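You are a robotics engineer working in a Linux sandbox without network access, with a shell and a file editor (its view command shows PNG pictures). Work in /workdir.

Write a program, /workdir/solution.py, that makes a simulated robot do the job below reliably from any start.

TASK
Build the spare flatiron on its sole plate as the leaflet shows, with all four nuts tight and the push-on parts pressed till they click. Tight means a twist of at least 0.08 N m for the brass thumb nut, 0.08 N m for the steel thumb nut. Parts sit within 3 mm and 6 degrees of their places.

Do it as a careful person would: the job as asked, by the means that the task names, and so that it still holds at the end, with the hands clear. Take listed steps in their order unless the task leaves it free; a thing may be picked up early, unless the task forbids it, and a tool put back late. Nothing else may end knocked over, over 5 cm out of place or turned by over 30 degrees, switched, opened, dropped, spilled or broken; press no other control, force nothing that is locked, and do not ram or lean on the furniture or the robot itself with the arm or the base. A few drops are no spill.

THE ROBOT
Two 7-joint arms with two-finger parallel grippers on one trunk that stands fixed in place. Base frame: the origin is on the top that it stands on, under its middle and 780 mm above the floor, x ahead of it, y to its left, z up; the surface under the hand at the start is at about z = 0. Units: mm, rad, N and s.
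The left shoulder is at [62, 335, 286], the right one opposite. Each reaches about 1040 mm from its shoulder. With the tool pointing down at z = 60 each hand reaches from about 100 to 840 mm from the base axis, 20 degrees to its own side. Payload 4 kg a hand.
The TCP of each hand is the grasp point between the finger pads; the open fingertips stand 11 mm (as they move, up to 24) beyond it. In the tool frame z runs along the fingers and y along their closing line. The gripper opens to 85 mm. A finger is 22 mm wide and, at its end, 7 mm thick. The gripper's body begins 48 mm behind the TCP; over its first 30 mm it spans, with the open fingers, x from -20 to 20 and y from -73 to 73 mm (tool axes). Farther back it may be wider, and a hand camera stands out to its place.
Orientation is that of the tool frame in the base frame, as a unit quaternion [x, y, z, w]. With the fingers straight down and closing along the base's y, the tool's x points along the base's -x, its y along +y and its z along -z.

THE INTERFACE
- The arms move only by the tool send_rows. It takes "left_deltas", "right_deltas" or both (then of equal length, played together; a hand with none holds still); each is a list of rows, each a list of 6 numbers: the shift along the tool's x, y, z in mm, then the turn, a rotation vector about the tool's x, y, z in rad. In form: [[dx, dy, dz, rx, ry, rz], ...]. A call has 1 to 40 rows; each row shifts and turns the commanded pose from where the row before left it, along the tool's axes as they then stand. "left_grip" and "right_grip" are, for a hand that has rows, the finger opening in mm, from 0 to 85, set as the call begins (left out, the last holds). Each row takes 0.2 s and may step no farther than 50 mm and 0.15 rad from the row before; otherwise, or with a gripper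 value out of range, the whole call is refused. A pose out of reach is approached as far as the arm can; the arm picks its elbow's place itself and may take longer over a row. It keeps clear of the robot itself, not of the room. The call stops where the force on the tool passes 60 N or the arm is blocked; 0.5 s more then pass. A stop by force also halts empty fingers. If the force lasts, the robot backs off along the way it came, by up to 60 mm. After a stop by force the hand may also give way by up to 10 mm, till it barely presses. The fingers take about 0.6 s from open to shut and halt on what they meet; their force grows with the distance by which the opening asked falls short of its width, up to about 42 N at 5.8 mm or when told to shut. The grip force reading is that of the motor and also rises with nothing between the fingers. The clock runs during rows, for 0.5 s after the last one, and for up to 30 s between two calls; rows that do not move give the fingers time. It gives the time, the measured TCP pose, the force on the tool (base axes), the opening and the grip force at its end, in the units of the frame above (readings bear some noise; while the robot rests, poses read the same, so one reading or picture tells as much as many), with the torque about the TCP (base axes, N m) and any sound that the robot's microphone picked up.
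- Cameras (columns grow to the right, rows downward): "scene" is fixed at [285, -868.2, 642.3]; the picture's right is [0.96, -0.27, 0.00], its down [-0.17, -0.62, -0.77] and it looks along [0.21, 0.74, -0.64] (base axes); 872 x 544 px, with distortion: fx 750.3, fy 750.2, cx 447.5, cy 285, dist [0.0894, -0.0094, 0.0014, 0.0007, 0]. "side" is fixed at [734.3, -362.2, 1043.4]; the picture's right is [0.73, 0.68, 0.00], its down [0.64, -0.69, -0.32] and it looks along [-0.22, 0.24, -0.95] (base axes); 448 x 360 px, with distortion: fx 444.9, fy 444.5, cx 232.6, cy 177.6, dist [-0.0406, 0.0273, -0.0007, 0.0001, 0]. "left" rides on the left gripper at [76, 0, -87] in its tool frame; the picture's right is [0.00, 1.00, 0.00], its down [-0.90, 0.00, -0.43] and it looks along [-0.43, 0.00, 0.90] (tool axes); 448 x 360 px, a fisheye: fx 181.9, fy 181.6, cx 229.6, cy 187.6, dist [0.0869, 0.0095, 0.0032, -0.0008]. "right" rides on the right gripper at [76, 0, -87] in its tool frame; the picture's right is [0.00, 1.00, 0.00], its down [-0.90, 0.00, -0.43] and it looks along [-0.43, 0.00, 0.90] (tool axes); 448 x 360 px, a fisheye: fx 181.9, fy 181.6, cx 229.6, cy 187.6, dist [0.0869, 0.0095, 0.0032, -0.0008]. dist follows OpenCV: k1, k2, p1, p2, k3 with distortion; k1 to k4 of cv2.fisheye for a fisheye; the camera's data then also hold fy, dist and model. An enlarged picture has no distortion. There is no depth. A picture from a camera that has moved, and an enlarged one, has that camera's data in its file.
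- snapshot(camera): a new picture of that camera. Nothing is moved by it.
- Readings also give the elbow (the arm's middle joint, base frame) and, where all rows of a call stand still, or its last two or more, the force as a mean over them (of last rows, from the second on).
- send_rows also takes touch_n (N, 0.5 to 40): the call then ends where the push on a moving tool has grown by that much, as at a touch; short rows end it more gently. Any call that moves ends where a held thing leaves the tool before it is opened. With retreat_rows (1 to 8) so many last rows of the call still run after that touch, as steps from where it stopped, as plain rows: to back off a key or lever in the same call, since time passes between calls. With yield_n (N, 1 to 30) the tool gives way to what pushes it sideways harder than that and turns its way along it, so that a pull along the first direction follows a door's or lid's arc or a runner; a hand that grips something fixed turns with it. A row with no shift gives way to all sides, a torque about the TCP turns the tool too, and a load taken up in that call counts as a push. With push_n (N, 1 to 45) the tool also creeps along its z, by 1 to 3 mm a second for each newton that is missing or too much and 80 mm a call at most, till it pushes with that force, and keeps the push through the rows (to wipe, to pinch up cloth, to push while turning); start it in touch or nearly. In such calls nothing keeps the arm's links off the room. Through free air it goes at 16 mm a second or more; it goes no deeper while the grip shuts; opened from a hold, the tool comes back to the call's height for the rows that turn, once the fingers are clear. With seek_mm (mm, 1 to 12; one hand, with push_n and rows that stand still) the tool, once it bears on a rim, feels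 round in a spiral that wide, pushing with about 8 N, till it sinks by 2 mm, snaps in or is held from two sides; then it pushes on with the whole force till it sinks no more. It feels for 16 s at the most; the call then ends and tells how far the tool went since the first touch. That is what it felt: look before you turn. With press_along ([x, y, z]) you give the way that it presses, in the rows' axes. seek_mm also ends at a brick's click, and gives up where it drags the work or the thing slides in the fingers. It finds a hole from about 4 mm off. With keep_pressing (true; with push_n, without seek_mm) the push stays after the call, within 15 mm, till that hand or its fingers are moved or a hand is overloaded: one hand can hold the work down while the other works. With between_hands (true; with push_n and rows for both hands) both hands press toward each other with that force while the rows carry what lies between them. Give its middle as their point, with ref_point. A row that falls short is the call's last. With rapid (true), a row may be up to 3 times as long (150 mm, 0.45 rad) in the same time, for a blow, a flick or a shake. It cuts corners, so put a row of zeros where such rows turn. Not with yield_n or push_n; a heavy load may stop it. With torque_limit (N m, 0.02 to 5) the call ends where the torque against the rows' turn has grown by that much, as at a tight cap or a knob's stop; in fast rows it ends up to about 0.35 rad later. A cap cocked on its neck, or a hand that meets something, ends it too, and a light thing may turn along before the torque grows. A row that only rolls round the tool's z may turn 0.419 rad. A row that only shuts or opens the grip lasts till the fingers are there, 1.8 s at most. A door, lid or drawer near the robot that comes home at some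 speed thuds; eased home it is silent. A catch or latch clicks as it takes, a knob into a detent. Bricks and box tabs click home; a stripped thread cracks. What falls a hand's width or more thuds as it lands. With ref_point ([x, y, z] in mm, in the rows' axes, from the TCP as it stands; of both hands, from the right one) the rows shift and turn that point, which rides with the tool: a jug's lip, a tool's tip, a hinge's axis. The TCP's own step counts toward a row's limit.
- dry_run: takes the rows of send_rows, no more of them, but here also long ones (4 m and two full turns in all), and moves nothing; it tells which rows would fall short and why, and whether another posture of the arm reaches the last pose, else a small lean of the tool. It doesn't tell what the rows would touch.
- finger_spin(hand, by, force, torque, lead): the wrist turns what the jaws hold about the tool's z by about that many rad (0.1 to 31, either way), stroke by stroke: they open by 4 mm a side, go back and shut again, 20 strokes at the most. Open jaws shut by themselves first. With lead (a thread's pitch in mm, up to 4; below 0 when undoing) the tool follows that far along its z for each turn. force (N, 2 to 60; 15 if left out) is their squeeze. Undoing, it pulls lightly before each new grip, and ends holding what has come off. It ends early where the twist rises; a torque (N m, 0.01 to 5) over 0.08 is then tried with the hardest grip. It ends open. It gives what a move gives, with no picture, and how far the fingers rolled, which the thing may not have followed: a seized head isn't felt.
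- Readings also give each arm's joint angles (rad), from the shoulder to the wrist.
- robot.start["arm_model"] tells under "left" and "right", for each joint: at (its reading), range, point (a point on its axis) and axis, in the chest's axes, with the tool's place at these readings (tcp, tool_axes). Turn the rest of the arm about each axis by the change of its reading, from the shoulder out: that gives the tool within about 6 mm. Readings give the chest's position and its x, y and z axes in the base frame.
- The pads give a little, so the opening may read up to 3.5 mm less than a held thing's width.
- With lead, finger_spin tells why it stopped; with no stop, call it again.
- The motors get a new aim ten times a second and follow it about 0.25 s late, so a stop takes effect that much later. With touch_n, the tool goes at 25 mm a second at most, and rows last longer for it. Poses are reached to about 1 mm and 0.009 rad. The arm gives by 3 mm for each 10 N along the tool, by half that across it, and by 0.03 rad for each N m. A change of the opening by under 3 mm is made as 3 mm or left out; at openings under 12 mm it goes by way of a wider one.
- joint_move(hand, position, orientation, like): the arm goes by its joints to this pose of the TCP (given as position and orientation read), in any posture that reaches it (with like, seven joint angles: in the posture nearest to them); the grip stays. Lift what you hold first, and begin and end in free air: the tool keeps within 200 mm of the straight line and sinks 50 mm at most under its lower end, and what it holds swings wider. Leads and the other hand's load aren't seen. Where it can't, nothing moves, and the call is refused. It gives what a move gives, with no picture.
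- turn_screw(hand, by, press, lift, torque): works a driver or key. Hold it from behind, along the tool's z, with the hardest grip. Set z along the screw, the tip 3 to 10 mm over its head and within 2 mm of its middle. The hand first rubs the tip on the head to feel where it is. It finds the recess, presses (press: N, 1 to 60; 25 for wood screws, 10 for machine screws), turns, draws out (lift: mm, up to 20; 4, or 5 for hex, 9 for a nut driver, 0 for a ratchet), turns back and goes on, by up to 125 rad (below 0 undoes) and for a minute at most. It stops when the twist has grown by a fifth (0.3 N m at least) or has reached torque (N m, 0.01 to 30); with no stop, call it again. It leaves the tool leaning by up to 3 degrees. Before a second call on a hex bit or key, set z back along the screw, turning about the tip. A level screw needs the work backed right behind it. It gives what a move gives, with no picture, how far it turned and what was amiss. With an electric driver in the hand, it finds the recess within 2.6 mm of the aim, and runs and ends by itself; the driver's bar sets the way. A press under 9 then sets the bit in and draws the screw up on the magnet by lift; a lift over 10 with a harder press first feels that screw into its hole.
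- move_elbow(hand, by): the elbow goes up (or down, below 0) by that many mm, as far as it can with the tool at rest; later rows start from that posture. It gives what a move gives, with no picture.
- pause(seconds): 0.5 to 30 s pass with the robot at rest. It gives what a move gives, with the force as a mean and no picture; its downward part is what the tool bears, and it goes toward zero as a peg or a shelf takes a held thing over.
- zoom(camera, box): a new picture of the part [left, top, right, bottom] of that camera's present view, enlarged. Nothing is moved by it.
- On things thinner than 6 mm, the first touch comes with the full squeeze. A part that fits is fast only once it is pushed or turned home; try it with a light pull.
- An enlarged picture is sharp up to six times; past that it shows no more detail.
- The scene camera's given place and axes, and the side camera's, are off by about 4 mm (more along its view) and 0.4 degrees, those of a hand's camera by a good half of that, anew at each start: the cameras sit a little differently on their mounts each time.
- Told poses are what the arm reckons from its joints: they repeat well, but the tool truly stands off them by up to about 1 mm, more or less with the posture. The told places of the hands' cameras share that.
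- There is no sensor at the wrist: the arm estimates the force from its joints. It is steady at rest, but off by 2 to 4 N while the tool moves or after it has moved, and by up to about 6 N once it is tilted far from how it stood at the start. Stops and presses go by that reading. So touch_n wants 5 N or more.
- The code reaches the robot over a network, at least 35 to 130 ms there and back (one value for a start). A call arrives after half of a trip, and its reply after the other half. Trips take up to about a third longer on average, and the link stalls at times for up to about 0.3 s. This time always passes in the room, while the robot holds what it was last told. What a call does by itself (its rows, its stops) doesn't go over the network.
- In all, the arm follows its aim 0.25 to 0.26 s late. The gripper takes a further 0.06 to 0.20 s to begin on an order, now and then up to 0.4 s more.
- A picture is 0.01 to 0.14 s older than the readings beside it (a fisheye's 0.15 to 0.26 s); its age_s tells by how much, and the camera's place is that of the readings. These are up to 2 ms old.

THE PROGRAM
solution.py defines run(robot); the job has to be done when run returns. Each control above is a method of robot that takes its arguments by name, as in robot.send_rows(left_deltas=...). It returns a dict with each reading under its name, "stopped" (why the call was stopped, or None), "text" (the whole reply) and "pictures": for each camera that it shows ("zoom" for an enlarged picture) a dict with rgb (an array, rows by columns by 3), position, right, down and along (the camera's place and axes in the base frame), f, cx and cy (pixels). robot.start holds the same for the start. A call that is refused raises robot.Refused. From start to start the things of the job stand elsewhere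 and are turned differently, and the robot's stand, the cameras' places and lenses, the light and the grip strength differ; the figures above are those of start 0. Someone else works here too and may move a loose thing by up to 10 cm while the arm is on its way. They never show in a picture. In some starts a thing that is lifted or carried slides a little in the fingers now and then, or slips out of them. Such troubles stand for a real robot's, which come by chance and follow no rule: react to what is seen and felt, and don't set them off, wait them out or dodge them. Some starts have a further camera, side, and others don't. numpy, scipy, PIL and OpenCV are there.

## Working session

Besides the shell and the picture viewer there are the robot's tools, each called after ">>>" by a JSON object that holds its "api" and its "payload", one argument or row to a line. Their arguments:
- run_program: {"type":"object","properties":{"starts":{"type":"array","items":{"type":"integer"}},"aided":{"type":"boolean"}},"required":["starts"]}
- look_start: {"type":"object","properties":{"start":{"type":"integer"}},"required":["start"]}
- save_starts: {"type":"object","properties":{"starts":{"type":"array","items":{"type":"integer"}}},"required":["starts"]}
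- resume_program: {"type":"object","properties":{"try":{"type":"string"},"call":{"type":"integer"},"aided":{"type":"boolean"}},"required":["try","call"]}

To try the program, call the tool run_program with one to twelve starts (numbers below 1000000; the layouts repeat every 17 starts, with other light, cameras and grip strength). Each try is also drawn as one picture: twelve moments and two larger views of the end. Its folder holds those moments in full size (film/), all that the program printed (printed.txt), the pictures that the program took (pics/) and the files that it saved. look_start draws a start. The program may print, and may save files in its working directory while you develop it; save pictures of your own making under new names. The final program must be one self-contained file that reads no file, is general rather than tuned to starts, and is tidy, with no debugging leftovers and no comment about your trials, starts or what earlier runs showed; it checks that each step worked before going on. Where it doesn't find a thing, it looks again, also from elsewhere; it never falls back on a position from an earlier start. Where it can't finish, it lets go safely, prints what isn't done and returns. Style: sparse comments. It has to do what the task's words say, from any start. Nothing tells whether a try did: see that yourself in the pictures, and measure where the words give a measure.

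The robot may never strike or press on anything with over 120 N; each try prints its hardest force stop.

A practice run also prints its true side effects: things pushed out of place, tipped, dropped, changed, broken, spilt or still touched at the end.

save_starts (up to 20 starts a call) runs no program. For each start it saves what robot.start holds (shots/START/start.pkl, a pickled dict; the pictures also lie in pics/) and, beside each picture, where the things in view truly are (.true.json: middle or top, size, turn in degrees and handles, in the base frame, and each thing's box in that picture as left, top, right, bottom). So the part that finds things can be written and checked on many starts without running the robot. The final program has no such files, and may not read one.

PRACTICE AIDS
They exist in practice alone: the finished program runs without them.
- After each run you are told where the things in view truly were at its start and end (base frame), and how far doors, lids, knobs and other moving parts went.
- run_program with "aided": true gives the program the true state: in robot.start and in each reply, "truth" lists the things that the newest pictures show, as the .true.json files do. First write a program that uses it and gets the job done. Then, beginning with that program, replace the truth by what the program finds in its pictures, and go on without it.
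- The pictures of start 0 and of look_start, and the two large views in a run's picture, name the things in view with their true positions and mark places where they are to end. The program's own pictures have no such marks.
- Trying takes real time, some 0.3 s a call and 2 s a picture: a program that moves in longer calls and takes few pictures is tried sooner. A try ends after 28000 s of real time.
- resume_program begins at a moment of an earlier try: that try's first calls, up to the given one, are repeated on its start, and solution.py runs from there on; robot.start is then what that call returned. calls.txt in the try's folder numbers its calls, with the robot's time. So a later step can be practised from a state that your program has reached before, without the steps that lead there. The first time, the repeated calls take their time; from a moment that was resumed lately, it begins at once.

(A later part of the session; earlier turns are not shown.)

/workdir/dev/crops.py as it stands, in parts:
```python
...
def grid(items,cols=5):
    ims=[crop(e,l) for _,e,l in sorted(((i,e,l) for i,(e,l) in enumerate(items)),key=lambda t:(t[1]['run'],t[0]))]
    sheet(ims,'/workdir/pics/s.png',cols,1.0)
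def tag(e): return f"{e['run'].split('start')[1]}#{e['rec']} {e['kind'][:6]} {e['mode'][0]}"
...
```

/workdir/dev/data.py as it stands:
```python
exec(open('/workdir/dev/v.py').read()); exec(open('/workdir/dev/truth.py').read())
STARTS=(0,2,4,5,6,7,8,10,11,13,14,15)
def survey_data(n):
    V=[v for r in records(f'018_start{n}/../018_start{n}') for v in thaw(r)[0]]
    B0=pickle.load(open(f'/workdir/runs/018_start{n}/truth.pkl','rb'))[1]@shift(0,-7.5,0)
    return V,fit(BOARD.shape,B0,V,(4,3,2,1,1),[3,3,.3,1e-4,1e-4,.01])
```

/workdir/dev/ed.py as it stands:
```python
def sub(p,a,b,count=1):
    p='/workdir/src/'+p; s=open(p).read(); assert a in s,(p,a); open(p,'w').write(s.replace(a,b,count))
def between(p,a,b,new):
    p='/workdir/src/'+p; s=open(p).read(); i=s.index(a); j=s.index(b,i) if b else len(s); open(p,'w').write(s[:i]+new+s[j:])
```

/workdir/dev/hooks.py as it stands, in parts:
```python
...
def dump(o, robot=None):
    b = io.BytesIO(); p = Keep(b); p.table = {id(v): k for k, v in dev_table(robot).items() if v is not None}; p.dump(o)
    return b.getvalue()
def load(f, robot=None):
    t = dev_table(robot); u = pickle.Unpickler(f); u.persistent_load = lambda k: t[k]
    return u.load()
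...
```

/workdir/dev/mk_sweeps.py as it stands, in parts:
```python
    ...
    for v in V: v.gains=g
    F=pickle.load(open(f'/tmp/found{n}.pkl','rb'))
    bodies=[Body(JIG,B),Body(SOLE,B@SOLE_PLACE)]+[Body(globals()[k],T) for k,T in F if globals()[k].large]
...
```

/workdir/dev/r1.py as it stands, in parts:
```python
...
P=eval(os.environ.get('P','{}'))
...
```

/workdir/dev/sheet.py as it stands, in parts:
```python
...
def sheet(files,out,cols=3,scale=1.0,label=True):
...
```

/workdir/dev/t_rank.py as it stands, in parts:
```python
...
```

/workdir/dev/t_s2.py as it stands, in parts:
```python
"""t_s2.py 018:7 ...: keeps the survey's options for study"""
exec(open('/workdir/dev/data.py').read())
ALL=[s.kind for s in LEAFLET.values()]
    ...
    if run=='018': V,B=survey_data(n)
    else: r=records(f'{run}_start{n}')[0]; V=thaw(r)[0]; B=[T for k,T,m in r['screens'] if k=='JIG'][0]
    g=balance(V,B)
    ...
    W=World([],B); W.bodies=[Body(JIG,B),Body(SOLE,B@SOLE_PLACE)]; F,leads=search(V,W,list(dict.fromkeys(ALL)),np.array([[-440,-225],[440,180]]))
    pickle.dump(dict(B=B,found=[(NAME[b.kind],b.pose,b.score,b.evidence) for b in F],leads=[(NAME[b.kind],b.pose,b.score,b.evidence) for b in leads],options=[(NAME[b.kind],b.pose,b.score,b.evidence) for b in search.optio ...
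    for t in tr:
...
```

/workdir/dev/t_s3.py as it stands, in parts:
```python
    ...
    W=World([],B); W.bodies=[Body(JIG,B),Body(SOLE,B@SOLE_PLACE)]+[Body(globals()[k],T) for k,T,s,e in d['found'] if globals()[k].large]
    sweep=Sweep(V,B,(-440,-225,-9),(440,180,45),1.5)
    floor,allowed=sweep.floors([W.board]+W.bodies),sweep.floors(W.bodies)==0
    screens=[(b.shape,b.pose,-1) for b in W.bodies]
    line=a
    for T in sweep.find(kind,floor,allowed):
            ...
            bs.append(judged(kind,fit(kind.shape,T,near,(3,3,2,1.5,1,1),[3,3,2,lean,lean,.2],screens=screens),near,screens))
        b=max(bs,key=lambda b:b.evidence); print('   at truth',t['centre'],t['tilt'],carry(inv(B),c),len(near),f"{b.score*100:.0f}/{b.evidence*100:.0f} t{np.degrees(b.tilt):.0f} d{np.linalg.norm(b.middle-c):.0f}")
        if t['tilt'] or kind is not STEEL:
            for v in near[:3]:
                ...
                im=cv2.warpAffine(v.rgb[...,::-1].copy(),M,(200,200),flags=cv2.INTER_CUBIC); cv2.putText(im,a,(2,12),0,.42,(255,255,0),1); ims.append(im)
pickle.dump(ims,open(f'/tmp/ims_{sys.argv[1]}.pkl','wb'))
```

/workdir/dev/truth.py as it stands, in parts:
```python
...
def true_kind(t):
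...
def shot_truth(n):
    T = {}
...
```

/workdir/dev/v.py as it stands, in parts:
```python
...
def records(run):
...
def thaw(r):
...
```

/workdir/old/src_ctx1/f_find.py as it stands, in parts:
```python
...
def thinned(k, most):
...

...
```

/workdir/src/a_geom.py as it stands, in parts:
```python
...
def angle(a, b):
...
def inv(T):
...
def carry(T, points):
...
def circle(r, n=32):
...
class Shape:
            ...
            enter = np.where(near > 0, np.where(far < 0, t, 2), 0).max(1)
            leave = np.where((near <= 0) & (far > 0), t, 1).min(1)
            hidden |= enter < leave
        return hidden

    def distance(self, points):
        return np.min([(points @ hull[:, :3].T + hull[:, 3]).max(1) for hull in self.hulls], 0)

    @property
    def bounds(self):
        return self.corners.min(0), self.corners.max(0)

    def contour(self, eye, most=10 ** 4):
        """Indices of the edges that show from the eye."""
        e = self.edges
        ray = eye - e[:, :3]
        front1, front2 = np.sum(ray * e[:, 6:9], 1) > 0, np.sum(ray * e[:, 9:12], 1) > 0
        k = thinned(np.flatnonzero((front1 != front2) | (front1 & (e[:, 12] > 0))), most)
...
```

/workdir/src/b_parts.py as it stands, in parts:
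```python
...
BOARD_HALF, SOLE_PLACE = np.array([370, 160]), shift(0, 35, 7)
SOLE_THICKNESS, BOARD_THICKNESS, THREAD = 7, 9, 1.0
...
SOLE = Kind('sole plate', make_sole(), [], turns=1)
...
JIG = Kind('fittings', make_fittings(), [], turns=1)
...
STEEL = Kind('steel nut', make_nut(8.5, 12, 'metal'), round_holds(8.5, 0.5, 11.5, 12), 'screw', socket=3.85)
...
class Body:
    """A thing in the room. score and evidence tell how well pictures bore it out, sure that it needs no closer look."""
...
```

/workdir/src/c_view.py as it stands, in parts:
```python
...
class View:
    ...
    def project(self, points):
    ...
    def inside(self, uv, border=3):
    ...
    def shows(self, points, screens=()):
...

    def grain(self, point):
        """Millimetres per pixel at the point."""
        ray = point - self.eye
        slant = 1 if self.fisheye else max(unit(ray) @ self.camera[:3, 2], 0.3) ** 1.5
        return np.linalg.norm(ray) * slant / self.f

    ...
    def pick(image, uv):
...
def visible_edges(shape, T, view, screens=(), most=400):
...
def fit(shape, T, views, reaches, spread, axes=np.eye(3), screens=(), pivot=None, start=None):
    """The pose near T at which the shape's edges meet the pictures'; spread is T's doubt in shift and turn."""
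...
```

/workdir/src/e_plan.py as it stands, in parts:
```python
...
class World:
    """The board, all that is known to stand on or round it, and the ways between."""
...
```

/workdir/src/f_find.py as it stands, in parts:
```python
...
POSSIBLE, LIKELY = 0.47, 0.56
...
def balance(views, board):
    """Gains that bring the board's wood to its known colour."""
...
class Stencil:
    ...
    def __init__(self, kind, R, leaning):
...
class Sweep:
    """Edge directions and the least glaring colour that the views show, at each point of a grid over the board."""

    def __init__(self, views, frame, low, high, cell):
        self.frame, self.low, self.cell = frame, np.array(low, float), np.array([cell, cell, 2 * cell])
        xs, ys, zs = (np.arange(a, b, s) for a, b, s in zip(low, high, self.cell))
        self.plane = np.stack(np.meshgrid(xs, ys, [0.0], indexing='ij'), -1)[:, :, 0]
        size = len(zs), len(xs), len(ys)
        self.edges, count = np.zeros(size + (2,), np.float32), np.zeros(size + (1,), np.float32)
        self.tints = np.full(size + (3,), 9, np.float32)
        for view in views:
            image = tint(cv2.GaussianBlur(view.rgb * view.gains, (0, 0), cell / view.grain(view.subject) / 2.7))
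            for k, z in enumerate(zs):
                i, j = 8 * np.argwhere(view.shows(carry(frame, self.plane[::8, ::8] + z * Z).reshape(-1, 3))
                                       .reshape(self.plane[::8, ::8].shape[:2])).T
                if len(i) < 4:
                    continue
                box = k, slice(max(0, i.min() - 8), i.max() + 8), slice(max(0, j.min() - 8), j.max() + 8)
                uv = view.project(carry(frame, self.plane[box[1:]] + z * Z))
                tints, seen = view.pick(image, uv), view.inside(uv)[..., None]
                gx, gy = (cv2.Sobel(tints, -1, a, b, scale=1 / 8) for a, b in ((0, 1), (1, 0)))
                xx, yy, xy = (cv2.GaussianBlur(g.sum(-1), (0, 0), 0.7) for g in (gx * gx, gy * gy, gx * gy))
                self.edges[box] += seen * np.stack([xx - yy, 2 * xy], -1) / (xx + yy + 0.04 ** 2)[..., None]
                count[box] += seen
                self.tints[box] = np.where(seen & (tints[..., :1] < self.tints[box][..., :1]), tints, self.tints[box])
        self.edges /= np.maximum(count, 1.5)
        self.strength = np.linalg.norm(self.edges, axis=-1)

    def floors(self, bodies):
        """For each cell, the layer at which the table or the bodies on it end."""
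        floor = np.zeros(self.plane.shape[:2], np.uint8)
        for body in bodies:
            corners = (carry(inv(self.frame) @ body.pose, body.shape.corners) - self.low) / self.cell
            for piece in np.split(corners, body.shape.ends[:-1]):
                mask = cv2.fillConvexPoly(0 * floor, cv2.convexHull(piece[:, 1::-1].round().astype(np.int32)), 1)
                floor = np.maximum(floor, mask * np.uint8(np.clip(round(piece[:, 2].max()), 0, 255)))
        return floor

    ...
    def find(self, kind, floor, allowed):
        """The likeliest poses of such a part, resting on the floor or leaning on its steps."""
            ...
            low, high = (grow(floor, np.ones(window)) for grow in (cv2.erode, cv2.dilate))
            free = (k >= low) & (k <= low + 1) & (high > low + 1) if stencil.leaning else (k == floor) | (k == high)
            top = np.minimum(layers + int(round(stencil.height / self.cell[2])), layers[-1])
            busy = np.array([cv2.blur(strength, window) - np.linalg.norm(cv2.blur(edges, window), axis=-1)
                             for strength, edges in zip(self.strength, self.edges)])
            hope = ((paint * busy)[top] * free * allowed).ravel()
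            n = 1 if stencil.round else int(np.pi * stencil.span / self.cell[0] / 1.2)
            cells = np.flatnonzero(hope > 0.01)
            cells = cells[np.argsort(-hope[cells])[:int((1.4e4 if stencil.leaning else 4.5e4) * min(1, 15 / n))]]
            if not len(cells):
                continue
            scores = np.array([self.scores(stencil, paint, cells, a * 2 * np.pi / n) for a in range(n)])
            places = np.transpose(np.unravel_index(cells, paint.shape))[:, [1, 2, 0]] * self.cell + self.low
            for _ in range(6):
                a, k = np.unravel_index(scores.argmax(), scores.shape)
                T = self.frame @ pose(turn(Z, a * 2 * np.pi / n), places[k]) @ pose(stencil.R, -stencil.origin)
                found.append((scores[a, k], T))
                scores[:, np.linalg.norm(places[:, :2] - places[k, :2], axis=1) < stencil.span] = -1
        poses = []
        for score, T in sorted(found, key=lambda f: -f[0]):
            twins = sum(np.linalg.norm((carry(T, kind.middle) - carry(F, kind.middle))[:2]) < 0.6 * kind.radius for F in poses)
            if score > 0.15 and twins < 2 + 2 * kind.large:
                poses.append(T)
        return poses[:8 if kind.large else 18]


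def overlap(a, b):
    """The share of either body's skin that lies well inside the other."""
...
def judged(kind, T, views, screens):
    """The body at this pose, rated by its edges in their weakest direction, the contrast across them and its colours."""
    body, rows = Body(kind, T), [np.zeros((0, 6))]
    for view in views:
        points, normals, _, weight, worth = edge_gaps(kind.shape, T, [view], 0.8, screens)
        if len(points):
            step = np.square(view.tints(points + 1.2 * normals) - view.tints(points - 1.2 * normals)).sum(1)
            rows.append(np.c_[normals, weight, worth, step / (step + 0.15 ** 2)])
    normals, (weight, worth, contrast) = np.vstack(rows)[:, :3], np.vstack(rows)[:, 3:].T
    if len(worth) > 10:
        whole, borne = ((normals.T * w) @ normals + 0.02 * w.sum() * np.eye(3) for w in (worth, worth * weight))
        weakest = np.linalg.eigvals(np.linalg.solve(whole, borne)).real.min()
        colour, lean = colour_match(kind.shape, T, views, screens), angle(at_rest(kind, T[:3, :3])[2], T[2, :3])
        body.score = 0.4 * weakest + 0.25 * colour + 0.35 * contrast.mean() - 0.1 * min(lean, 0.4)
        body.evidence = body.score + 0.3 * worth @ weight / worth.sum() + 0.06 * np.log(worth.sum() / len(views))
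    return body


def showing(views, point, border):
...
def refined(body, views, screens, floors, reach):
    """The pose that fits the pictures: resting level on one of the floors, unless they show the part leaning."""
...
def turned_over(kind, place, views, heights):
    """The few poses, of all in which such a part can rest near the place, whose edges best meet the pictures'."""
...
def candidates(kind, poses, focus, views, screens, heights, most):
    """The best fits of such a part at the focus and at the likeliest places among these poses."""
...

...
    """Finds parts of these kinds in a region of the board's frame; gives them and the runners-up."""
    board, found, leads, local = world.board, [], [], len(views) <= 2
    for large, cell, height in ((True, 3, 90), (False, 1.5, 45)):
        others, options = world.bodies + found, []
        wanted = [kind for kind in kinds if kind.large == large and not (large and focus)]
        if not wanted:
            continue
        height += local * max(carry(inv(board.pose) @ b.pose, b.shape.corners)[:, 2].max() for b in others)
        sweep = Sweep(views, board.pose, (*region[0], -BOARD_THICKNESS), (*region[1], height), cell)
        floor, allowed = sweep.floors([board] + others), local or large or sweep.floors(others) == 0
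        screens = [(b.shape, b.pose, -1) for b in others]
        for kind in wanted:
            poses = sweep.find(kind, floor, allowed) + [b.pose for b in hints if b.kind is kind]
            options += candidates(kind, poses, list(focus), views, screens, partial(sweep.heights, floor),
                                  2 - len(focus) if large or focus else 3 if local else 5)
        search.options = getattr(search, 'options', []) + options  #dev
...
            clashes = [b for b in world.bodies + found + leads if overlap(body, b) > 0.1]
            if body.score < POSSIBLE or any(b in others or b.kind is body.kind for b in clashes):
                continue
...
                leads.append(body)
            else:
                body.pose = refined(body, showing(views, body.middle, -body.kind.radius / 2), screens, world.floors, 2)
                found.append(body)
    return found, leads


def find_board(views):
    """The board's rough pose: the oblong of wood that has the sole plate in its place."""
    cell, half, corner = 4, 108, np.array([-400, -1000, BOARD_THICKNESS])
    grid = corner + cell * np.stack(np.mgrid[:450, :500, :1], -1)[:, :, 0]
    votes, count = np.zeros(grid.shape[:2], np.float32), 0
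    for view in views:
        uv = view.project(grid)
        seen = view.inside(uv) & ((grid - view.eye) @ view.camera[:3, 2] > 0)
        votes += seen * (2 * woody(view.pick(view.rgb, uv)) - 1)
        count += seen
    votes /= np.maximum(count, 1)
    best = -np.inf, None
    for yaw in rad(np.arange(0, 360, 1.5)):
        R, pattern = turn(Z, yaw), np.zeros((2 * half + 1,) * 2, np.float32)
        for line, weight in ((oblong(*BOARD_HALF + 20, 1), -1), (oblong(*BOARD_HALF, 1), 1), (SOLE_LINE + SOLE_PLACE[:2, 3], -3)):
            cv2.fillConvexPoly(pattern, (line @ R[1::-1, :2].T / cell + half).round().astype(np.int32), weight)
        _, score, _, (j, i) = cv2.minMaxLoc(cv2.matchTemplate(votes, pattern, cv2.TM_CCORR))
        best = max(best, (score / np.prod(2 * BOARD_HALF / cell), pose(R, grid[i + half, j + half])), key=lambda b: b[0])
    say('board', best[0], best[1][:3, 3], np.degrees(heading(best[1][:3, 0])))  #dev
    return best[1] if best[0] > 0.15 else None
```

```bash
cd /workdir && export OMP_NUM_THREADS=1 OPENBLAS_NUM_THREADS=1 && python3 - <<'E'
exec(open('dev/ed.py').read())
f='f_find.py'
sub(f,"[:int((1.4e4 if stencil.leaning else 4.5e4) * min(1, 15 / n))]]","[:6000 if stencil.leaning else 100000 if stencil.round else 20000]]")
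E
sed -i 's/^    pickle.dump(\[(k,b.pose).*$//' dev/t_survey.py
(python3 dev/t_survey.py 020:0 020:2 020:4 018:2 018:5 018:6 018:7 > /tmp/a.txt 2>&1 & python3 dev/t_survey.py 020:5 020:10 020:14 018:8 018:11 018:13 018:15 > /tmp/b.txt 2>&1; wait); cat /tmp/a.txt /tmp/b.txt
```

```text
020:0 76s  leads 17 elem 78(0) plat 76(0) nut 76 70(62) spac 69(54) ther 67(0) spin 71(52) bloc 68 64!FAR600(47) fuse 68(49) cove 66(41) deck 80(0) nut 70 70(62) knob 74(38) hand 72(0) bulb 63(63) slee 71(56) cap 77(45)
020:2 69s  leads 16 elem 80(0) plat 81(0) nut 66 65(61) spac 69!T16/0(67) ther 66(0) spin 64(0) bloc 77(44) fuse 68(48) cove 68(44) deck 80(0) nut 69 62(65) knob 76(54) hand 72(0) bulb 64!FAR5 64!FAR318(70) slee 67(58) cap 76(52)
020:4 70s  leads 17 elem 82(0) plat 75(0) nut 77 78(59) spac 70(50) ther 71(0) spin 66(46) bloc 75(49) fuse 65(49) cove 68(0) deck 83(0) nut 70 68(60) knob 71(0) hand 75(0) bulb 60(59) slee 72(54) cap 79(47)
018:2 64s  leads 16 elem 79(0) plat 79(0) nut 65 64(60) spac 70!T19/0(65) ther 67(0) spin 65(0) bloc 76(44) fuse 66(50) cove 66(43) deck 80(0) nut 71 61(64) knob 77(51) hand 72(0) bulb 58(67) slee 66(58) cap 76(0)
018:5 67s  leads 18 elem 84(0) plat 79(0) nut 80 77(62) spac 76(52) ther 70(0) spin !MISSING['56'](56) bloc 67(47) fuse 71(58) cove 68(41) deck 83(0) nut 73 70(53) knob 78(0) hand 79(0) bulb 64!T0/90(70) slee 70(57) cap 77(0)
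018:6 66s  leads 17 elem 82(0) plat 81(0) nut 80 76(62) spac 74(53) ther 69(0) spin 69(47) bloc 72(47) fuse 71(49) cove 66(0) deck 83(0) nut 70 67(50) knob 78(0) hand 77(0) bulb 58(64) slee 66(53) cap 70(44)
018:7 73s  leads 19 elem 84(0) plat 82(0) nut 81 81(59) spac 75 56!FAR274(55) ther 73(0) spin 71(56) bloc 68(48) fuse 73(52) cove 69(44) deck 85(0) nut 73 !MISSING['56'](56) knob 80(0) hand 80(0) bulb 62!FAR327(68) slee 73(63) cap 77(0)
020:5 69s  leads 18 elem 84(0) plat 80(0) nut 81 79(61) spac 74(52) ther 69(0) spin 57!FAR5(52) bloc 68!FAR6(48) fuse 71(57) cove 69(0) deck 84(0) nut 71 72(52) knob 77(0) hand 79(0) bulb 64!T0/90(70) slee 72(58) cap 77(0)
020:10 65s  leads 16 elem 84(0) plat 81(0) nut 80 77(64) spac 75(67) ther 74(0) spin 73(54) bloc 69(45) fuse 71(54) cove 68(41) deck 84(0) nut 70 68(62) knob 79(46) hand 79(0) bulb 61!T0/90(60) slee !MISSING['57'](57) cap 82(0)
020:14 68s  leads 19 elem 84(0) plat 80(66) nut 77 70(61) spac 75(57) ther 75(0) spin 69(57) bloc 73(47) fuse 63(55) cove 68(43) deck 84(0) nut 75 72(64) knob 78(43) hand 78(0) bulb 60!T0/88(64) slee !MISSING['57'](57) cap 77(45)
018:8 63s  leads 14 elem 79(41) plat 81(64) nut 80 77(61) spac 71(55) ther 68(0) spin 70(48) bloc 71(46) fuse 69(50) cove 72(41) deck 82(0) nut 73 72(61) knob 71(44) hand 73(0) bulb 61!T24/90(61) slee 70(58) cap 82(0)
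018:11 73s  leads 19 elem 83(0) plat 82(0) nut 81 78(62) spac 75(55) ther 78(0) spin 69(54) bloc 76(49) fuse 72(58) cove 70(40) deck 83(0) nut 76 71(54) knob 69(0) hand 79(0) bulb 69!T13/90(65) slee 73(55) cap 83(0)
018:13 67s  leads 16 elem 84(0) plat 81(0) nut 80 79(62) spac 79!T168/0 56!FAR101(57) ther 71(0) spin 73(0) bloc 67(48) fuse 70(49) cove 71(42) deck 83(0) nut 74 61(59) knob 77(41) hand 76(0) bulb 67!T12/87(66) slee 66(52) cap 81(0)
018:15 70s  leads 14 elem 85(0) plat 82(0) nut 83 81(62) spac 73 57!FAR294(52) ther 69(0) spin 70(48) bloc 74(48) fuse 74(46) cove 70(0) deck 84(0) nut 73 59(58) knob 74(0) hand 80(0) bulb 69!T0/90(61) slee 69(0) cap 81(50)
```

```bash
cd /workdir && export OMP_NUM_THREADS=1 OPENBLAS_NUM_THREADS=1 && (python3 dev/t_s2.py 020:10 018:5 > /tmp/a.txt 2>&1 & python3 dev/t_s2.py 020:14 020:0 > /tmp/b.txt 2>&1; wait); cat > dev/t_s5.py <<'E'
exec(open('/workdir/dev/data.py').read())
ims=[]
for a in sys.argv[1:]:
    run,n,name=a.split(':'); n=int(n)
    V=survey_data(n)[0] if run=='018' else thaw(records(f'{run}_start{n}')[0])[0]
    d=pickle.load(open(f'/tmp/opt_{run}_{n}.pkl','rb')); kind=globals()[name]
    for k,T,s,e in sorted([o for o in d['options'] if o[0]==name],key=lambda o:-o[2])[:2]:
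        c=carry(T,kind.middle); near=showing(V,c,5)
        print(a,c,carry(inv(d['B']),c),f'{s*100:.0f}/{e*100:.0f} t{np.degrees(angle(T[:3,2],Z)):.0f}',len(near),[(k2,round(s2*100),round(e2*100)) for k2,T2,s2,e2 in d['found'] if np.linalg.norm(carry(T2,globals()[k2].middle)-c)<25])
        for v in (near*3)[:3]:
            u=v.project(c); r=(kind.radius+12)/v.grain(c); sc=200/(2*r); M=np.array([[sc,0,100-sc*u[0]],[0,sc,100-sc*u[1]]])
            im=cv2.warpAffine(v.rgb[...,::-1].copy(),M,(200,200),flags=cv2.INTER_CUBIC); cv2.putText(im,a,(2,12),0,.42,(255,255,0),1)
            for q in v.project(visible_edges(kind.shape,T,v,(),60)[0])*sc+M[:,2]: cv2.circle(im,tuple(np.round(q*16).astype(int)),10,(0,255,0),-1,cv2.LINE_AA,4)
            ims.append(im)
sheet(ims,'/workdir/pics/s.png',6,1.0)
E
rm -f pics/s.png; python3 dev/t_s5.py 020:10:SLEEVE 020:14:SLEEVE 018:5:SPINDLE 020:0:BLOCK
```

```text
020:10:SLEEVE [ 421.41 -318.84   15.59] [-248.17 -133.06    6.79] 57/102 t95 3 [('THERMOSTAT', 74, 128)]
020:10:SLEEVE [ 390.88 -409.34   17.46] [-333.79 -175.38    8.67] 44/83 t88 2 []
020:14:SLEEVE [ 269.65 -316.53   12.97] [-353.09  -23.8     4.49] 57/102 t92 4 [('THERMOSTAT', 75, 128)]
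020:14:SLEEVE [ 379.89 -408.92   10.78] [-340.76 -167.11    2.31] 38/76 t95 2 []
018:5:SPINDLE [ 600.77 -193.09    8.6 ] [ -32.55 -171.37    0.41] 56/93 t86 3 []
018:5:SPINDLE [ 483.73 -273.95   13.04] [-172.47 -145.72    4.85] 53/94 t4 2 [('THERMOSTAT', 70, 123)]
020:0:BLOCK [ 227.28 -281.46   18.14] [-357.8    30.08    9.74] 68/119 t0 3 [('BLOCK', 68, 119)]
020:0:BLOCK [759.26  -2.91   7.09] [ 215.2  -149.53   -1.29] 64/111 t83 4 [('BLOCK', 64, 111)]
```

View /workdir/pics/s.png

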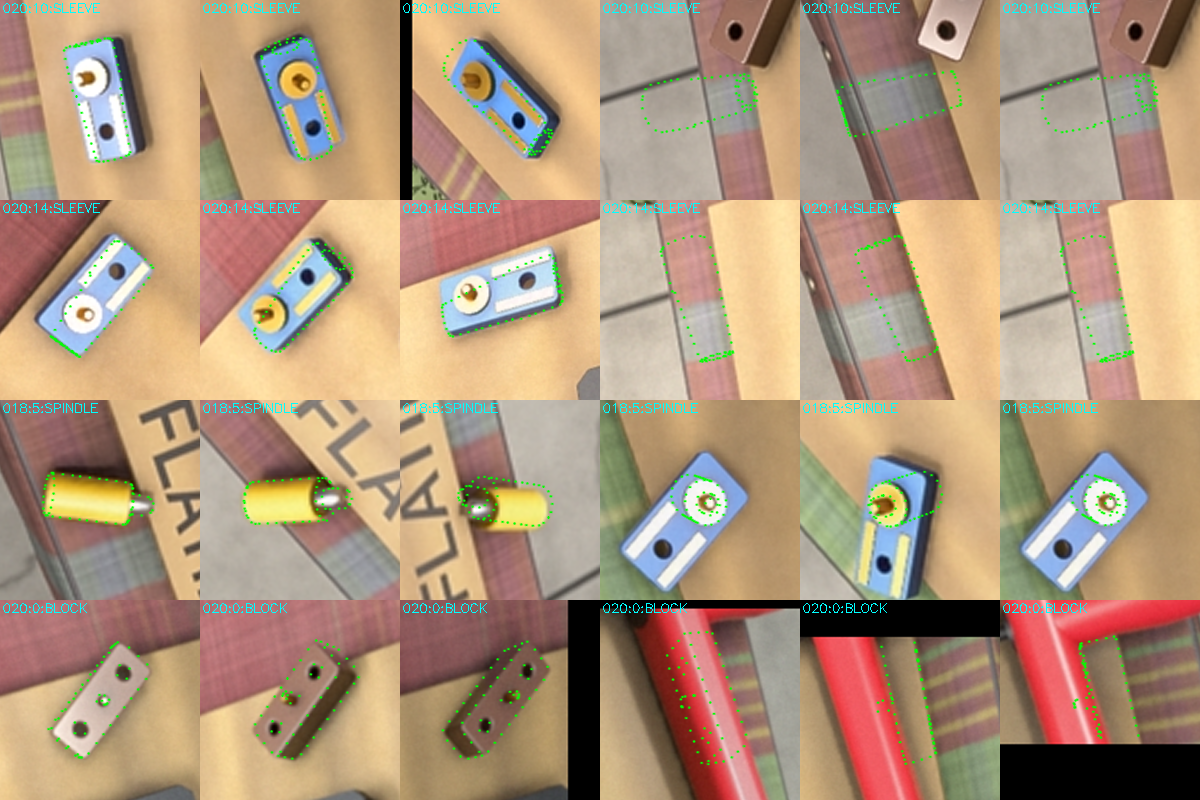

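```bash
cd /workdir && export OMP_NUM_THREADS=1 OPENBLAS_NUM_THREADS=1 && cat > /tmp/o.py <<'E'
exec(open('/workdir/dev/data.py').read())
ims=[]
for n in (10,14):
    V=thaw(records(f'020_start{n}')[0])[0]; B=pickle.load(open(f'/tmp/opt_020_{n}.pkl','rb'))['B']
    xs,ys=np.meshgrid(np.arange(-480,480,.8),np.arange(260,-230,-.8)); P=carry(B,np.stack([xs,ys,0*xs+6],-1))
    out=np.zeros(xs.shape+(3,),np.uint8); best=np.full(xs.shape,1e9)
    for v in V:
        uv=v.project(P); d=np.where(v.inside(uv)&v.shows(P.reshape(-1,3)).reshape(xs.shape),np.linalg.norm((P-v.eye)[...,:2],axis=-1),1e9)
        m=d<best; out[m]=v.pick(v.rgb,uv)[m][:,::-1]; best=np.minimum(best,d)
    ims.append(out)
cv2.imwrite('/workdir/pics/s.png',np.vstack(ims))
E
rm -f pics/s.png; python3 /tmp/o.py
```

```text
(no output)
```

View /workdir/pics/s.png

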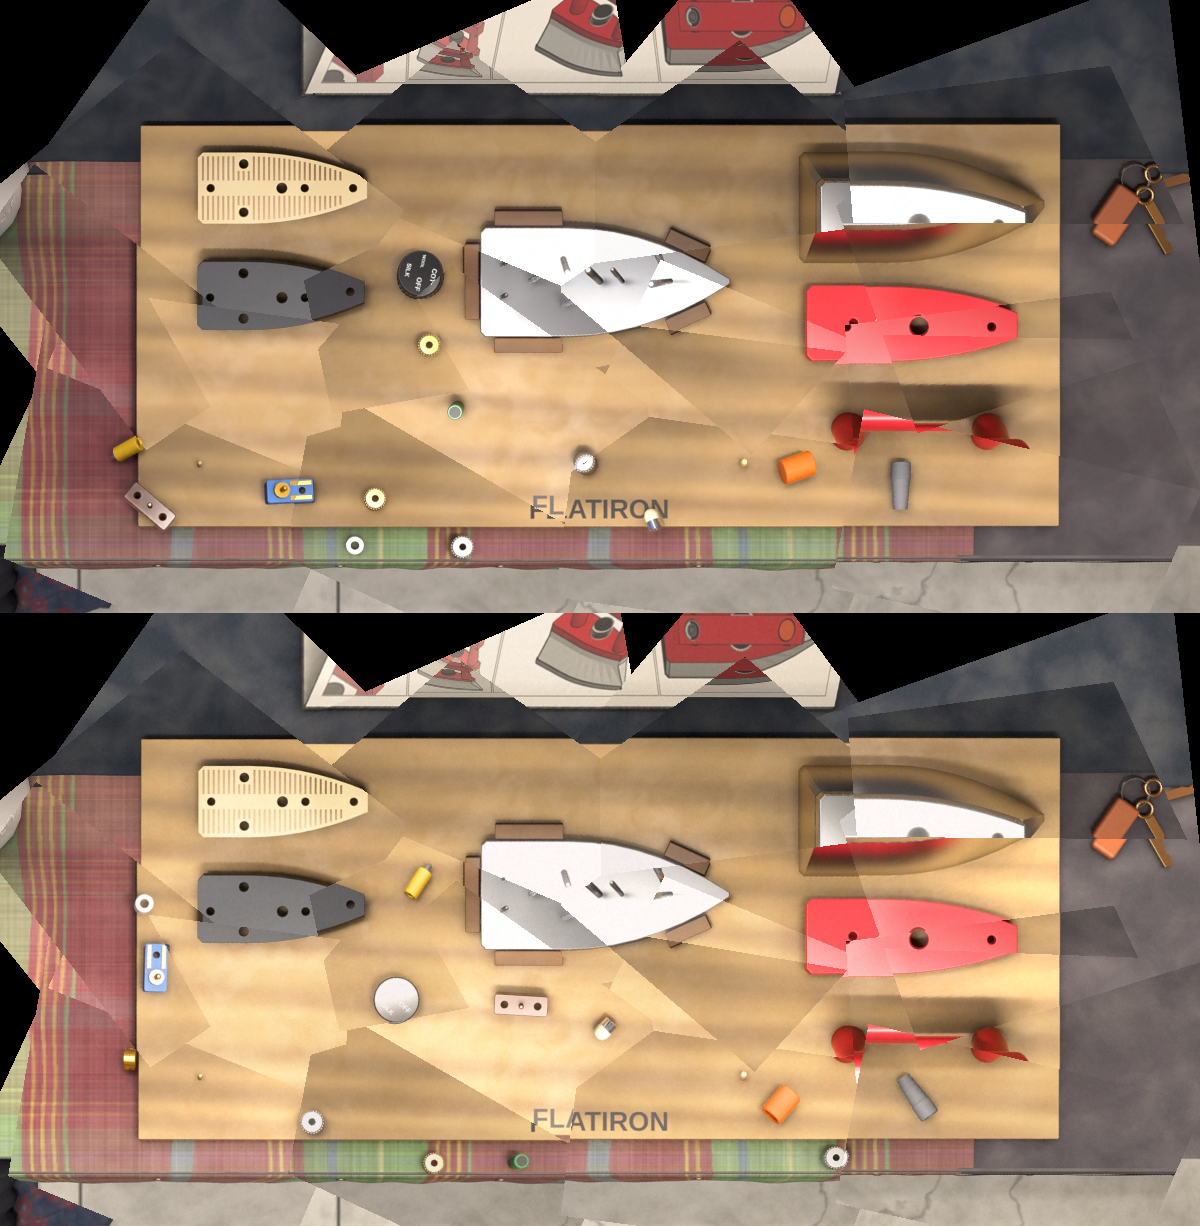

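```bash
cd /workdir && export OMP_NUM_THREADS=1 OPENBLAS_NUM_THREADS=1 && python3 - <<'E'
exec(open('dev/ed.py').read())
f='f_find.py'
sub('c_view.py','''    def grain(self, point):''','''    def mask(self, screens, level):
        """Where in the picture this level is hidden by what stands higher."""
        mask = np.zeros(self.rgb.shape[:2] + (1,), np.uint8)
        for shape, T, _ in self.screens + screens:
            for piece in shape.pieces(T):
                if piece[:, 2].max() > level + 2:
                    outline = np.clip(self.project(np.maximum(piece, [-np.inf, -np.inf, level])), -2e4, 2e4)
                    cv2.fillConvexPoly(mask, cv2.convexHull(outline.round().astype(np.int32)), 1)
        return mask

    def grain(self, point):''')
sub('a_geom.py','''    @property
    def bounds(self):''','''    def pieces(self, T):
        return np.split(carry(T, self.corners), self.ends[:-1])

    @property
    def bounds(self):''')
sub(f,"def __init__(self, views, frame, low, high, cell):","def __init__(self, views, screens, frame, low, high, cell):")
between(f,"                i, j = 8 * np.argwhere(view.shows(","                gx, gy = (cv2.Sobel(tints","""                i, j = 8 * np.argwhere(view.inside(view.project(carry(frame, self.plane[::8, ::8] + z * Z)))).T
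                if len(i) < 4:
                    continue
                box = k, slice(max(0, i.min() - 8), i.max() + 8), slice(max(0, j.min() - 8), j.max() + 8)
                uv = view.project(carry(frame, self.plane[box[1:]] + z * Z))
                tints = view.pick(image, uv)
                seen = view.inside(uv)[..., None] & (view.pick(view.mask(screens, frame[2, 3] + z), uv) == 0)
""")
sub(f,"""            corners = (carry(inv(self.frame) @ body.pose, body.shape.corners) - self.low) / self.cell
            for piece in np.split(corners, body.shape.ends[:-1]):
""","""            for piece in body.shape.pieces(inv(self.frame) @ body.pose):
                piece = (piece - self.low) / self.cell
""")
between(f,"def search(","def find_board",'''def search(views, world, kinds, region, hints=(), focus=(), bar=LIKELY):
    """Finds parts of these kinds in a region of the board's frame; gives them and the runners-up."""
    board, found, leads, local = world.board, [], [], len(views) <= 2
    for large, cell, height in ((True, 3, 90), (False, 1.5, 45)):
        others, options = [board] + world.bodies + found, []
        wanted = [kind for kind in kinds if kind.large == large and not (large and focus)]
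        if not wanted:
            continue
        height += local * max(carry(inv(board.pose) @ b.pose, b.shape.corners)[:, 2].max() for b in others)
        screens = [(b.shape, b.pose, -1) for b in others]
        sweep = Sweep(views, screens, board.pose, (*region[0], -BOARD_THICKNESS), (*region[1], height), cell)
        floor, allowed = sweep.floors(others), local or large or sweep.floors(others[1:]) == 0
        most = 1 if focus else 2 if large else 3 if local else 5
        for kind in wanted:
            poses = sweep.find(kind, floor, allowed) + [b.pose for b in hints if b.kind is kind]
            options += candidates(kind, poses, list(focus), views, screens, partial(sweep.heights, floor), most)
        search.options = getattr(search, 'options', []) + options  #dev
        for body in sorted(options, key=lambda b: (b.score < bar, -b.evidence)):
            clashes = [b for b in others + found + leads if overlap(body, b) > 0.1]
            if body.score < POSSIBLE or any(b in others or b.kind is body.kind for b in clashes):
                continue
            if body.score < bar or any(b in clashes or large and b.kind is body.kind for b in found):
                leads.append(body)
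            else:
                body.pose = refined(body, showing(views, body.middle, -body.kind.radius / 2), screens, world.floors, 2)
                found.append(body)
    return found, leads


''')
E
grep -n "same = np.linalg" src/f_find.py
(python3 dev/t_survey.py 020:0 020:2 018:5 018:7 > /tmp/a.txt 2>&1 & python3 dev/t_survey.py 020:5 020:10 020:14 018:15 > /tmp/b.txt 2>&1; wait); cat /tmp/a.txt /tmp/b.txt
```

```text
212:    same = np.linalg.norm(a.middle - b.middle) < min(a.kind.size.min(), b.kind.size.min()) * 0.6
020:0 76s  leads 11 elem 78(0) plat 76(0) nut 76 70(63) spac 69(53) ther 67(0) spin 71(55) bloc 68(71) fuse 68(50) cove 67(0) deck 80(0) nut 70 70(69) knob 74(0) hand 72(0) bulb 63(63) slee 71(56) cap 77(44)
020:2 67s  leads 12 elem 80(0) plat 81(0) nut 66 65(67) spac 69(67) ther 66(0) spin 64(42) bloc 77(41) fuse 68(50) cove 68(44) deck 80(0) nut 69 62(69) knob 76(54) hand 72(0) bulb 64!FAR5(70) slee 67(58) cap 76(48)
018:5 72s  leads 14 elem 84(0) plat 79(0) nut 80 77(66) spac 76(52) ther 70(0) spin !MISSING['56'](65) bloc 67(47) fuse 71(56) cove 69(41) deck 83(0) nut 73 70(57) knob 78(0) hand 79(0) bulb 64!T0/90(70) slee 70(57) cap 77(0)
018:7 69s  leads 15 elem 84(0) plat 82(0) nut 81 81(67) spac 75(55) ther 73(0) spin 71(56) bloc 68(47) fuse 73 59!FAR203(58) cove 69(44) deck 85(0) nut 73 62(58) knob 80(0) hand 80(0) bulb !MISSING[](68) slee 73(63) cap 77(0)
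020:5 67s  leads 11 elem 84(0) plat 80(0) nut 81 79(64) spac 74(52) ther 69(0) spin 57!FAR5(64) bloc 68!FAR6(0) fuse 71(58) cove 69(0) deck 84(0) nut 71 72(58) knob 77(0) hand 79(0) bulb 65!T0/90(70) slee 72(58) cap 77(0)
020:10 70s  leads 13 elem 84(0) plat 81(0) nut 80 77(64) spac 75(67) ther 74(0) spin 73(55) bloc 69(46) fuse 71(58) cove 68(41) deck 84(0) nut 70 68(62) knob 79(46) hand 79(0) bulb 61!T0/90(60) slee 70(57) cap 82(0)
020:14 69s  leads 12 elem 84(0) plat 80(66) nut 77 !MISSING[](63) spac 75(57) ther 75(0) spin 69(65) bloc 73(0) fuse 63(59) cove 68(43) deck 84(0) nut 75 72(67) knob 78(43) hand 78(0) bulb 60!T0/88(64) slee 64(57) cap 77(47)
018:15 71s  leads 11 elem 85(0) plat 82(0) nut 83 81(69) spac 73(54) ther 69 67!FAR11(0) spin 70(49) bloc 74(49) fuse 74(43) cove 70(0) deck 84(0) nut 73 59(66) knob 74(0) hand 80(0) bulb 69!T0/90(61) slee 69(0) cap 81(59)
```

```bash
cd /workdir && export OMP_NUM_THREADS=1 OPENBLAS_NUM_THREADS=1 && python3 - <<'E'
exec(open('dev/ed.py').read())
between('f_find.py','def overlap(','def judged(','''def overlap(a, b):
    """The share of either body that lies inside the other."""
    if np.linalg.norm(a.middle - b.middle) > a.kind.radius + b.kind.radius:
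        return 0.0
    shares = []
    for p, q in ((a, b), (b, a)):
        skin = thinned(p.shape.skin, 200)
        shares.append(np.mean(q.shape.distance(carry(inv(q.pose) @ p.pose, skin[:, :3] - 1.5 * skin[:, 3:])) < 0))
    return max(shares)


''')
E
python3 - <<'E'
s=open('/workdir/dev/t_s3.py').read()
s=s.replace("""    sweep=Sweep(V,B,(-440,-225,-9),(440,180,45),1.5)
    floor,allowed=sweep.floors([W.board]+W.bodies),sweep.floors(W.bodies)==0
    screens=[(b.shape,b.pose,-1) for b in W.bodies]
""","""    screens=[(b.shape,b.pose,-1) for b in [W.board]+W.bodies]
    sweep=Sweep(V,screens,B,(-440,-225,-9),(440,180,45),1.5)
    floor,allowed=sweep.floors([W.board]+W.bodies),sweep.floors(W.bodies)==0
""").replace("d{np.linalg.norm(b.middle-c):.0f}\")","d{np.linalg.norm(b.middle-c):.0f}\",overlap(b,W.board))").replace("if t['tilt'] or kind is not STEEL:","if t['tilt']:")
open('/workdir/dev/t_s3.py','w').write(s)
E
(python3 dev/t_s3.py BRASS 020:14 > /tmp/a.txt 2>&1 & python3 dev/t_s3.py BULB 018:7 > /tmp/b.txt 2>&1; wait); cat /tmp/a.txt /tmp/b.txt; rm -f pics/s.png; python3 - <<'E'
import pickle,sys; sys.path.insert(0,'dev')
from sheet import sheet
sheet(pickle.load(open('/tmp/ims_BRASS.pkl','rb'))+pickle.load(open('/tmp/ims_BULB.pkl','rb')),'pics/s.png',6,1.0)
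E
```

```text
020:14 | 72 t176 d1 | 77 t4 d1 | 50 t68 d3 | 46 t110 d6 | 46 t8 d66 | 46 t169 d65 | 42 t160 d5 | 47 t99 d15 | 43 t113 d6 | 62 t3 d121 | 36 t62 d14 | 61 t173 d121 | 53 t157 d166 | 47 t179 d103 | 46 t21 d167 | 58 t3 d103 | 30 t2 d169 | 52 t172 d323
   at truth [302.0, -383.0, 7.0] 90 [-377.36  -93.63   -1.47] 3 71/114 t94 d1 0.0
   at truth [535.0, -270.0, 5.0] 0 [-132.88 -178.99   -3.47] 3 77/125 t4 d1 0.0
018:7 | 64 t5 d277 | 57 t5 d272 | 57 t79 d277 | 36 t88 d273 | 54 t90 d1 | 51 t2 d274 | 68 t11 d425 | 32 t99 d509 | 32 t101 d256 | 56 t10 d2 | 25 t69 d510 | 58 t17 d331 | 41 t72 d216 | 36 t103 d216 | 48 t97 d428 | 50 t90 d329 | 44 t8 d484 | 36 t118 d484
   at truth [578.0, 67.0, 15.0] 90 [136.44  29.37   5.95] 3 62/98 t2 d1 0.26
```

View /workdir/pics/s.png

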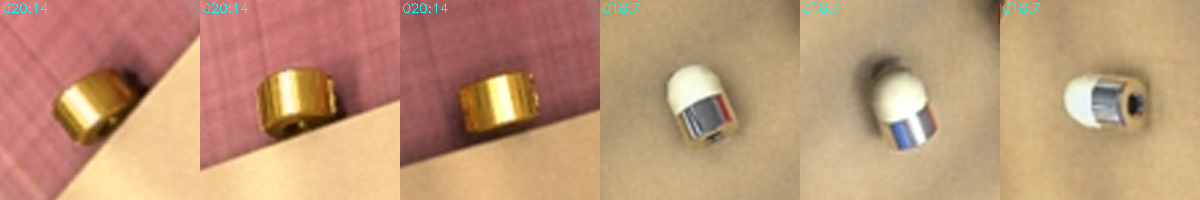

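```bash
cd /workdir && export OMP_NUM_THREADS=1 OPENBLAS_NUM_THREADS=1 && python3 - <<'E'
exec(open('dev/ed.py').read())
f='f_find.py'
sub(f,"""        body.score = 0.4 * weakest + 0.25 * colour + 0.35 * contrast.mean() - 0.1 * min(lean, 0.4)
""","""        sunk = -min(shape.distance(carry(inv(F) @ T, thinned(kind.shape.corners, 80))).min() for shape, F, _ in screens)
        body.score = 0.4 * weakest + 0.25 * colour + 0.35 * contrast.mean() - 0.1 * min(lean, 0.4) - 0.03 * np.clip(sunk - 1.2, 0, 5)
""")
sub(f,"most = 1 if focus else 2 if large else 3 if local else 5","most = 1 if focus else 2 if large else 4 if local else 7")
sub(f,"return poses[:8 if kind.large else 18]","return poses[:8 if kind.large else 22]")
E
(python3 dev/t_survey.py 020:0 020:2 018:5 018:7 018:13 > /tmp/a.txt 2>&1 & python3 dev/t_survey.py 020:5 020:10 020:14 018:15 018:8 > /tmp/b.txt 2>&1; wait); cat /tmp/a.txt /tmp/b.txt
```

```text
020:0 81s  leads 14 elem 78(0) plat 76(0) nut 76 70(60) spac 69(54) ther 67(0) spin 71(58) bloc 68(48) fuse 68(47) cove 65(0) deck 80(0) nut 70 70(59) knob 74(0) hand 72(0) bulb 63(61) slee 71(55) cap 77(0)
020:2 74s  leads 15 elem 80(0) plat 81(0) nut 65 64(64) spac 68(67) ther 66(0) spin 64(0) bloc 77(41) fuse 68(48) cove 67(44) deck 80(0) nut 69 62(61) knob 76(54) hand 72(0) bulb 64!FAR5(70) slee 67(57) cap 76(48)
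018:5 79s  leads 18 elem 84(0) plat 79(0) nut 80 77(64) spac 76(57) ther 70(0) spin !MISSING['56'](65) bloc 67(50) fuse 71(55) cove 67(41) deck 83(0) nut 73 70(53) knob 78(0) hand 79(0) bulb 63!T0/90(71) slee 70(56) cap 77(0)
018:7 74s  leads 20 elem 84(0) plat 82(0) nut 81 81(62) spac 75 57!FAR274(64) ther 73(0) spin 71(50) bloc 68(47) fuse 73 59!FAR203(55) cove 66(43) deck 85(0) nut 73 62(56) knob 80(0) hand 80(0) bulb !MISSING['56'](68) slee 73(58) cap 77(0)
018:13 69s  leads 12 elem 84(0) plat 81(0) nut 80 79(63) spac 78 57!FAR325(50) ther 71(0) spin 73(0) bloc 67(0) fuse 70(46) cove 66(42) deck 83(0) nut 74 61(58) knob 77(41) hand 76(0) bulb !MISSING[](66) slee 66(52) cap 81(0)
020:5 77s  leads 19 elem 84(0) plat 80(0) nut 81 79(60) spac 74(55) ther 69(0) spin 57!FAR5(64) bloc 68!FAR6(48) fuse 71(54) cove 67(0) deck 84(0) nut 71 72(54) knob 77(0) hand 79(0) bulb !MISSING[](70) slee 72(58) cap 77(0)
020:10 77s  leads 19 elem 84(0) plat 81(0) nut 80 77(64) spac 75(67) ther 74(0) spin 73(52) bloc 69(46) fuse 71(53) cove 66(40) deck 84(0) nut 70 68(62) knob 79(46) hand 79(0) bulb 61!T0/90(60) slee 70(57) cap 82(0)
020:14 74s  leads 21 elem 84(0) plat 80(66) nut 77 71(60) spac 75(57) ther 75(0) spin 69(65) bloc 73(0) fuse 63(55) cove 67(43) deck 84(0) nut 75 72(64) knob 78(43) hand 78(0) bulb 60!T0/88(62) slee 64(56) cap 77(45)
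018:15 72s  leads 16 elem 85(0) plat 82(0) nut 83 81(65) spac 73(57) ther !MISSING[](64) spin 70(45) bloc 74(46) fuse 74(43) cove 66(0) deck 84(0) nut 73 59(57) knob 74(0) hand 80(0) bulb 69!T0/90(61) slee 69(0) cap 81(47)
018:8 63s  leads 16 elem 79(0) plat 81(64) nut 80 77(64) spac 71(55) ther 68(0) spin 70(56) bloc 71(46) fuse 69(43) cove 72(41) deck 82(42) nut 73 72(57) knob 71(0) hand 73(0) bulb 62(61) slee 70(55) cap 82(0)
```

```bash
cd /workdir && export OMP_NUM_THREADS=1 OPENBLAS_NUM_THREADS=1 && cat > dev/t_s6.py <<'E'
"""t_s6.py KIND 018:7 ...: all fits at the true place"""
exec(open('/workdir/dev/data.py').read())
kind=globals()[sys.argv[1]]; ims=[]
for a in sys.argv[2:]:
    run,n=a.split(':'); n=int(n)
    if run=='018': V,B=survey_data(n)
    else: r=records(f'{run}_start{n}')[0]; V=thaw(r)[0]; B=[T for k,T,m in r['screens'] if k=='JIG'][0]
    g=balance(V,B)
    for v in V: v.gains=g
    W=World([],B); W.bodies=[Body(JIG,B),Body(SOLE,B@SOLE_PLACE)]+[Body(globals()[k],T) for k,T in pickle.load(open(f'/tmp/found{n}.pkl','rb')) if globals()[k].large]
    screens=[(b.shape,b.pose,-1) for b in [W.board]+W.bodies]; lean=min(.2,4/kind.radius)
    for t in [t for t in shot_truth(n) if true_kind(t) is kind]:
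        c=np.array(t['centre'],float); near=showing(V,c,0); line=f"{a} {t['tilt']} {len(near)}"; bs=[]
        for T in turned_over(kind,c,near[:3],np.array([9.]) if c[2]>11 else np.array([0,4.5,9])):
            bs.append(judged(kind,fit(kind.shape,T,near,(3,3,2,1.5,1,1),[3,3,2,lean,lean,.2],screens=screens),near,screens))
        bs.sort(key=lambda b:-b.evidence)
        for b in bs[:5]:
            sunk=-min(shape.distance(carry(inv(F) @ b.pose, kind.shape.corners)).min() for shape, F, _ in screens)
            line+=f" | {b.score*100:.0f}/{b.evidence*100:.0f} t{np.degrees(b.tilt):.0f} d{np.linalg.norm(b.middle-c):.0f} s{sunk:.1f} o{max(overlap(b,x) for x in [W.board]+W.bodies):.2f}"
        print(line)
        b=min(bs,key=lambda b:abs(np.degrees(b.tilt)-t['tilt'])//20+np.linalg.norm(b.middle-c)//3)
        for v in (near*2)[:2]:
            u=v.project(c); r=(kind.radius+8)/v.grain(c); sc=200/(2*r); M=np.array([[sc,0,100-sc*u[0]],[0,sc,100-sc*u[1]]])
            im=cv2.warpAffine(v.rgb[...,::-1].copy(),M,(200,200),flags=cv2.INTER_CUBIC); cv2.putText(im,a,(2,12),0,.42,(255,255,0),1)
            for q in v.project(visible_edges(kind.shape,b.pose,v,(),60)[0])*sc+M[:,2]: cv2.circle(im,tuple(np.round(q*16).astype(int)),10,(0,255,0),-1,cv2.LINE_AA,4)
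            ims.append(im)
pickle.dump(ims,open(f'/tmp/ims_{sys.argv[1]}.pkl','wb'))
E
python3 dev/t_s6.py BULB 018:13 020:5 018:7 018:15 020:14 020:10 020:0 020:2; python3 dev/t_s6.py THERMOSTAT 018:15; rm -f pics/s.png; python3 - <<'E'
import pickle,sys; sys.path.insert(0,'dev')
from sheet import sheet
sheet(pickle.load(open('/tmp/ims_BULB.pkl','rb'))+pickle.load(open('/tmp/ims_THERMOSTAT.pkl','rb')),'pics/s.png',6,1.0)
E
```

```text
018:13 87 2 | 69/113 t10 d2 s1.0 o0.00 | 63/106 t90 d1 s-0.0 o0.00 | 62/105 t90 d1 s-0.1 o0.00 | 59/101 t89 d1 s0.1 o0.00 | 58/99 t96 d3 s-0.7 o0.00
020:5 90 4 | 62/102 t1 d2 s0.3 o0.00 | 50/89 t94 d1 s-0.7 o0.00 | 48/86 t95 d1 s-0.3 o0.00 | 47/85 t95 d0 s-0.3 o0.00 | 45/84 t94 d2 s-0.7 o0.00
018:7 90 3 | 61/97 t1 d1 s1.8 o0.26 | 54/94 t90 d1 s0.1 o0.00 | 46/83 t89 d3 s0.2 o0.00 | 44/83 t87 d1 s0.7 o0.00 | 44/82 t89 d3 s0.2 o0.00
018:15 90 4 | 68/110 t7 d2 s0.7 o0.00 | 54/93 t93 d0 s-0.6 o0.00 | 52/92 t92 d1 s-0.8 o0.00 | 51/89 t95 d2 s-0.7 o0.00 | 51/89 t91 d0 s-0.1 o0.00
020:14 88 4 | 60/99 t3 d3 s0.3 o0.00 | 54/93 t90 d1 s-0.1 o0.00 | 53/92 t87 d1 s0.1 o0.00 | 52/91 t92 d1 s0.1 o0.00 | 49/87 t86 d1 s0.0 o0.00
020:10 90 2 | 61/100 t2 d3 s-0.0 o0.00 | 55/94 t90 d1 s-0.1 o0.00 | 54/93 t90 d1 s0.0 o0.00 | 51/87 t90 d4 s0.1 o0.00 | 47/84 t91 d2 s-0.0 o0.00
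020:0 90 4 | 63/104 t88 d1 s-0.3 o0.00 | 58/97 t90 d1 s-1.0 o0.00 | 54/94 t86 d1 s-0.2 o0.00 | 52/91 t84 d1 s0.3 o0.00 | 47/86 t104 d2 s1.2 o0.00
020:2 90 4 | 63/106 t3 d5 s0.7 o0.00 | 57/97 t87 d2 s0.2 o0.00 | 57/97 t87 d2 s0.1 o0.00 | 54/93 t83 d2 s0.6 o0.00 | 44/80 t77 d4 s1.4 o0.00
018:15 29 3 | 48/91 t4 d5 s-0.9 o0.00 | 48/89 t129 d12 s0.5 o0.00 | 46/89 t6 d5 s-1.3 o0.00 | 48/89 t157 d6 s-0.5 o0.00 | 46/87 t158 d5 s0.3 o0.01
```

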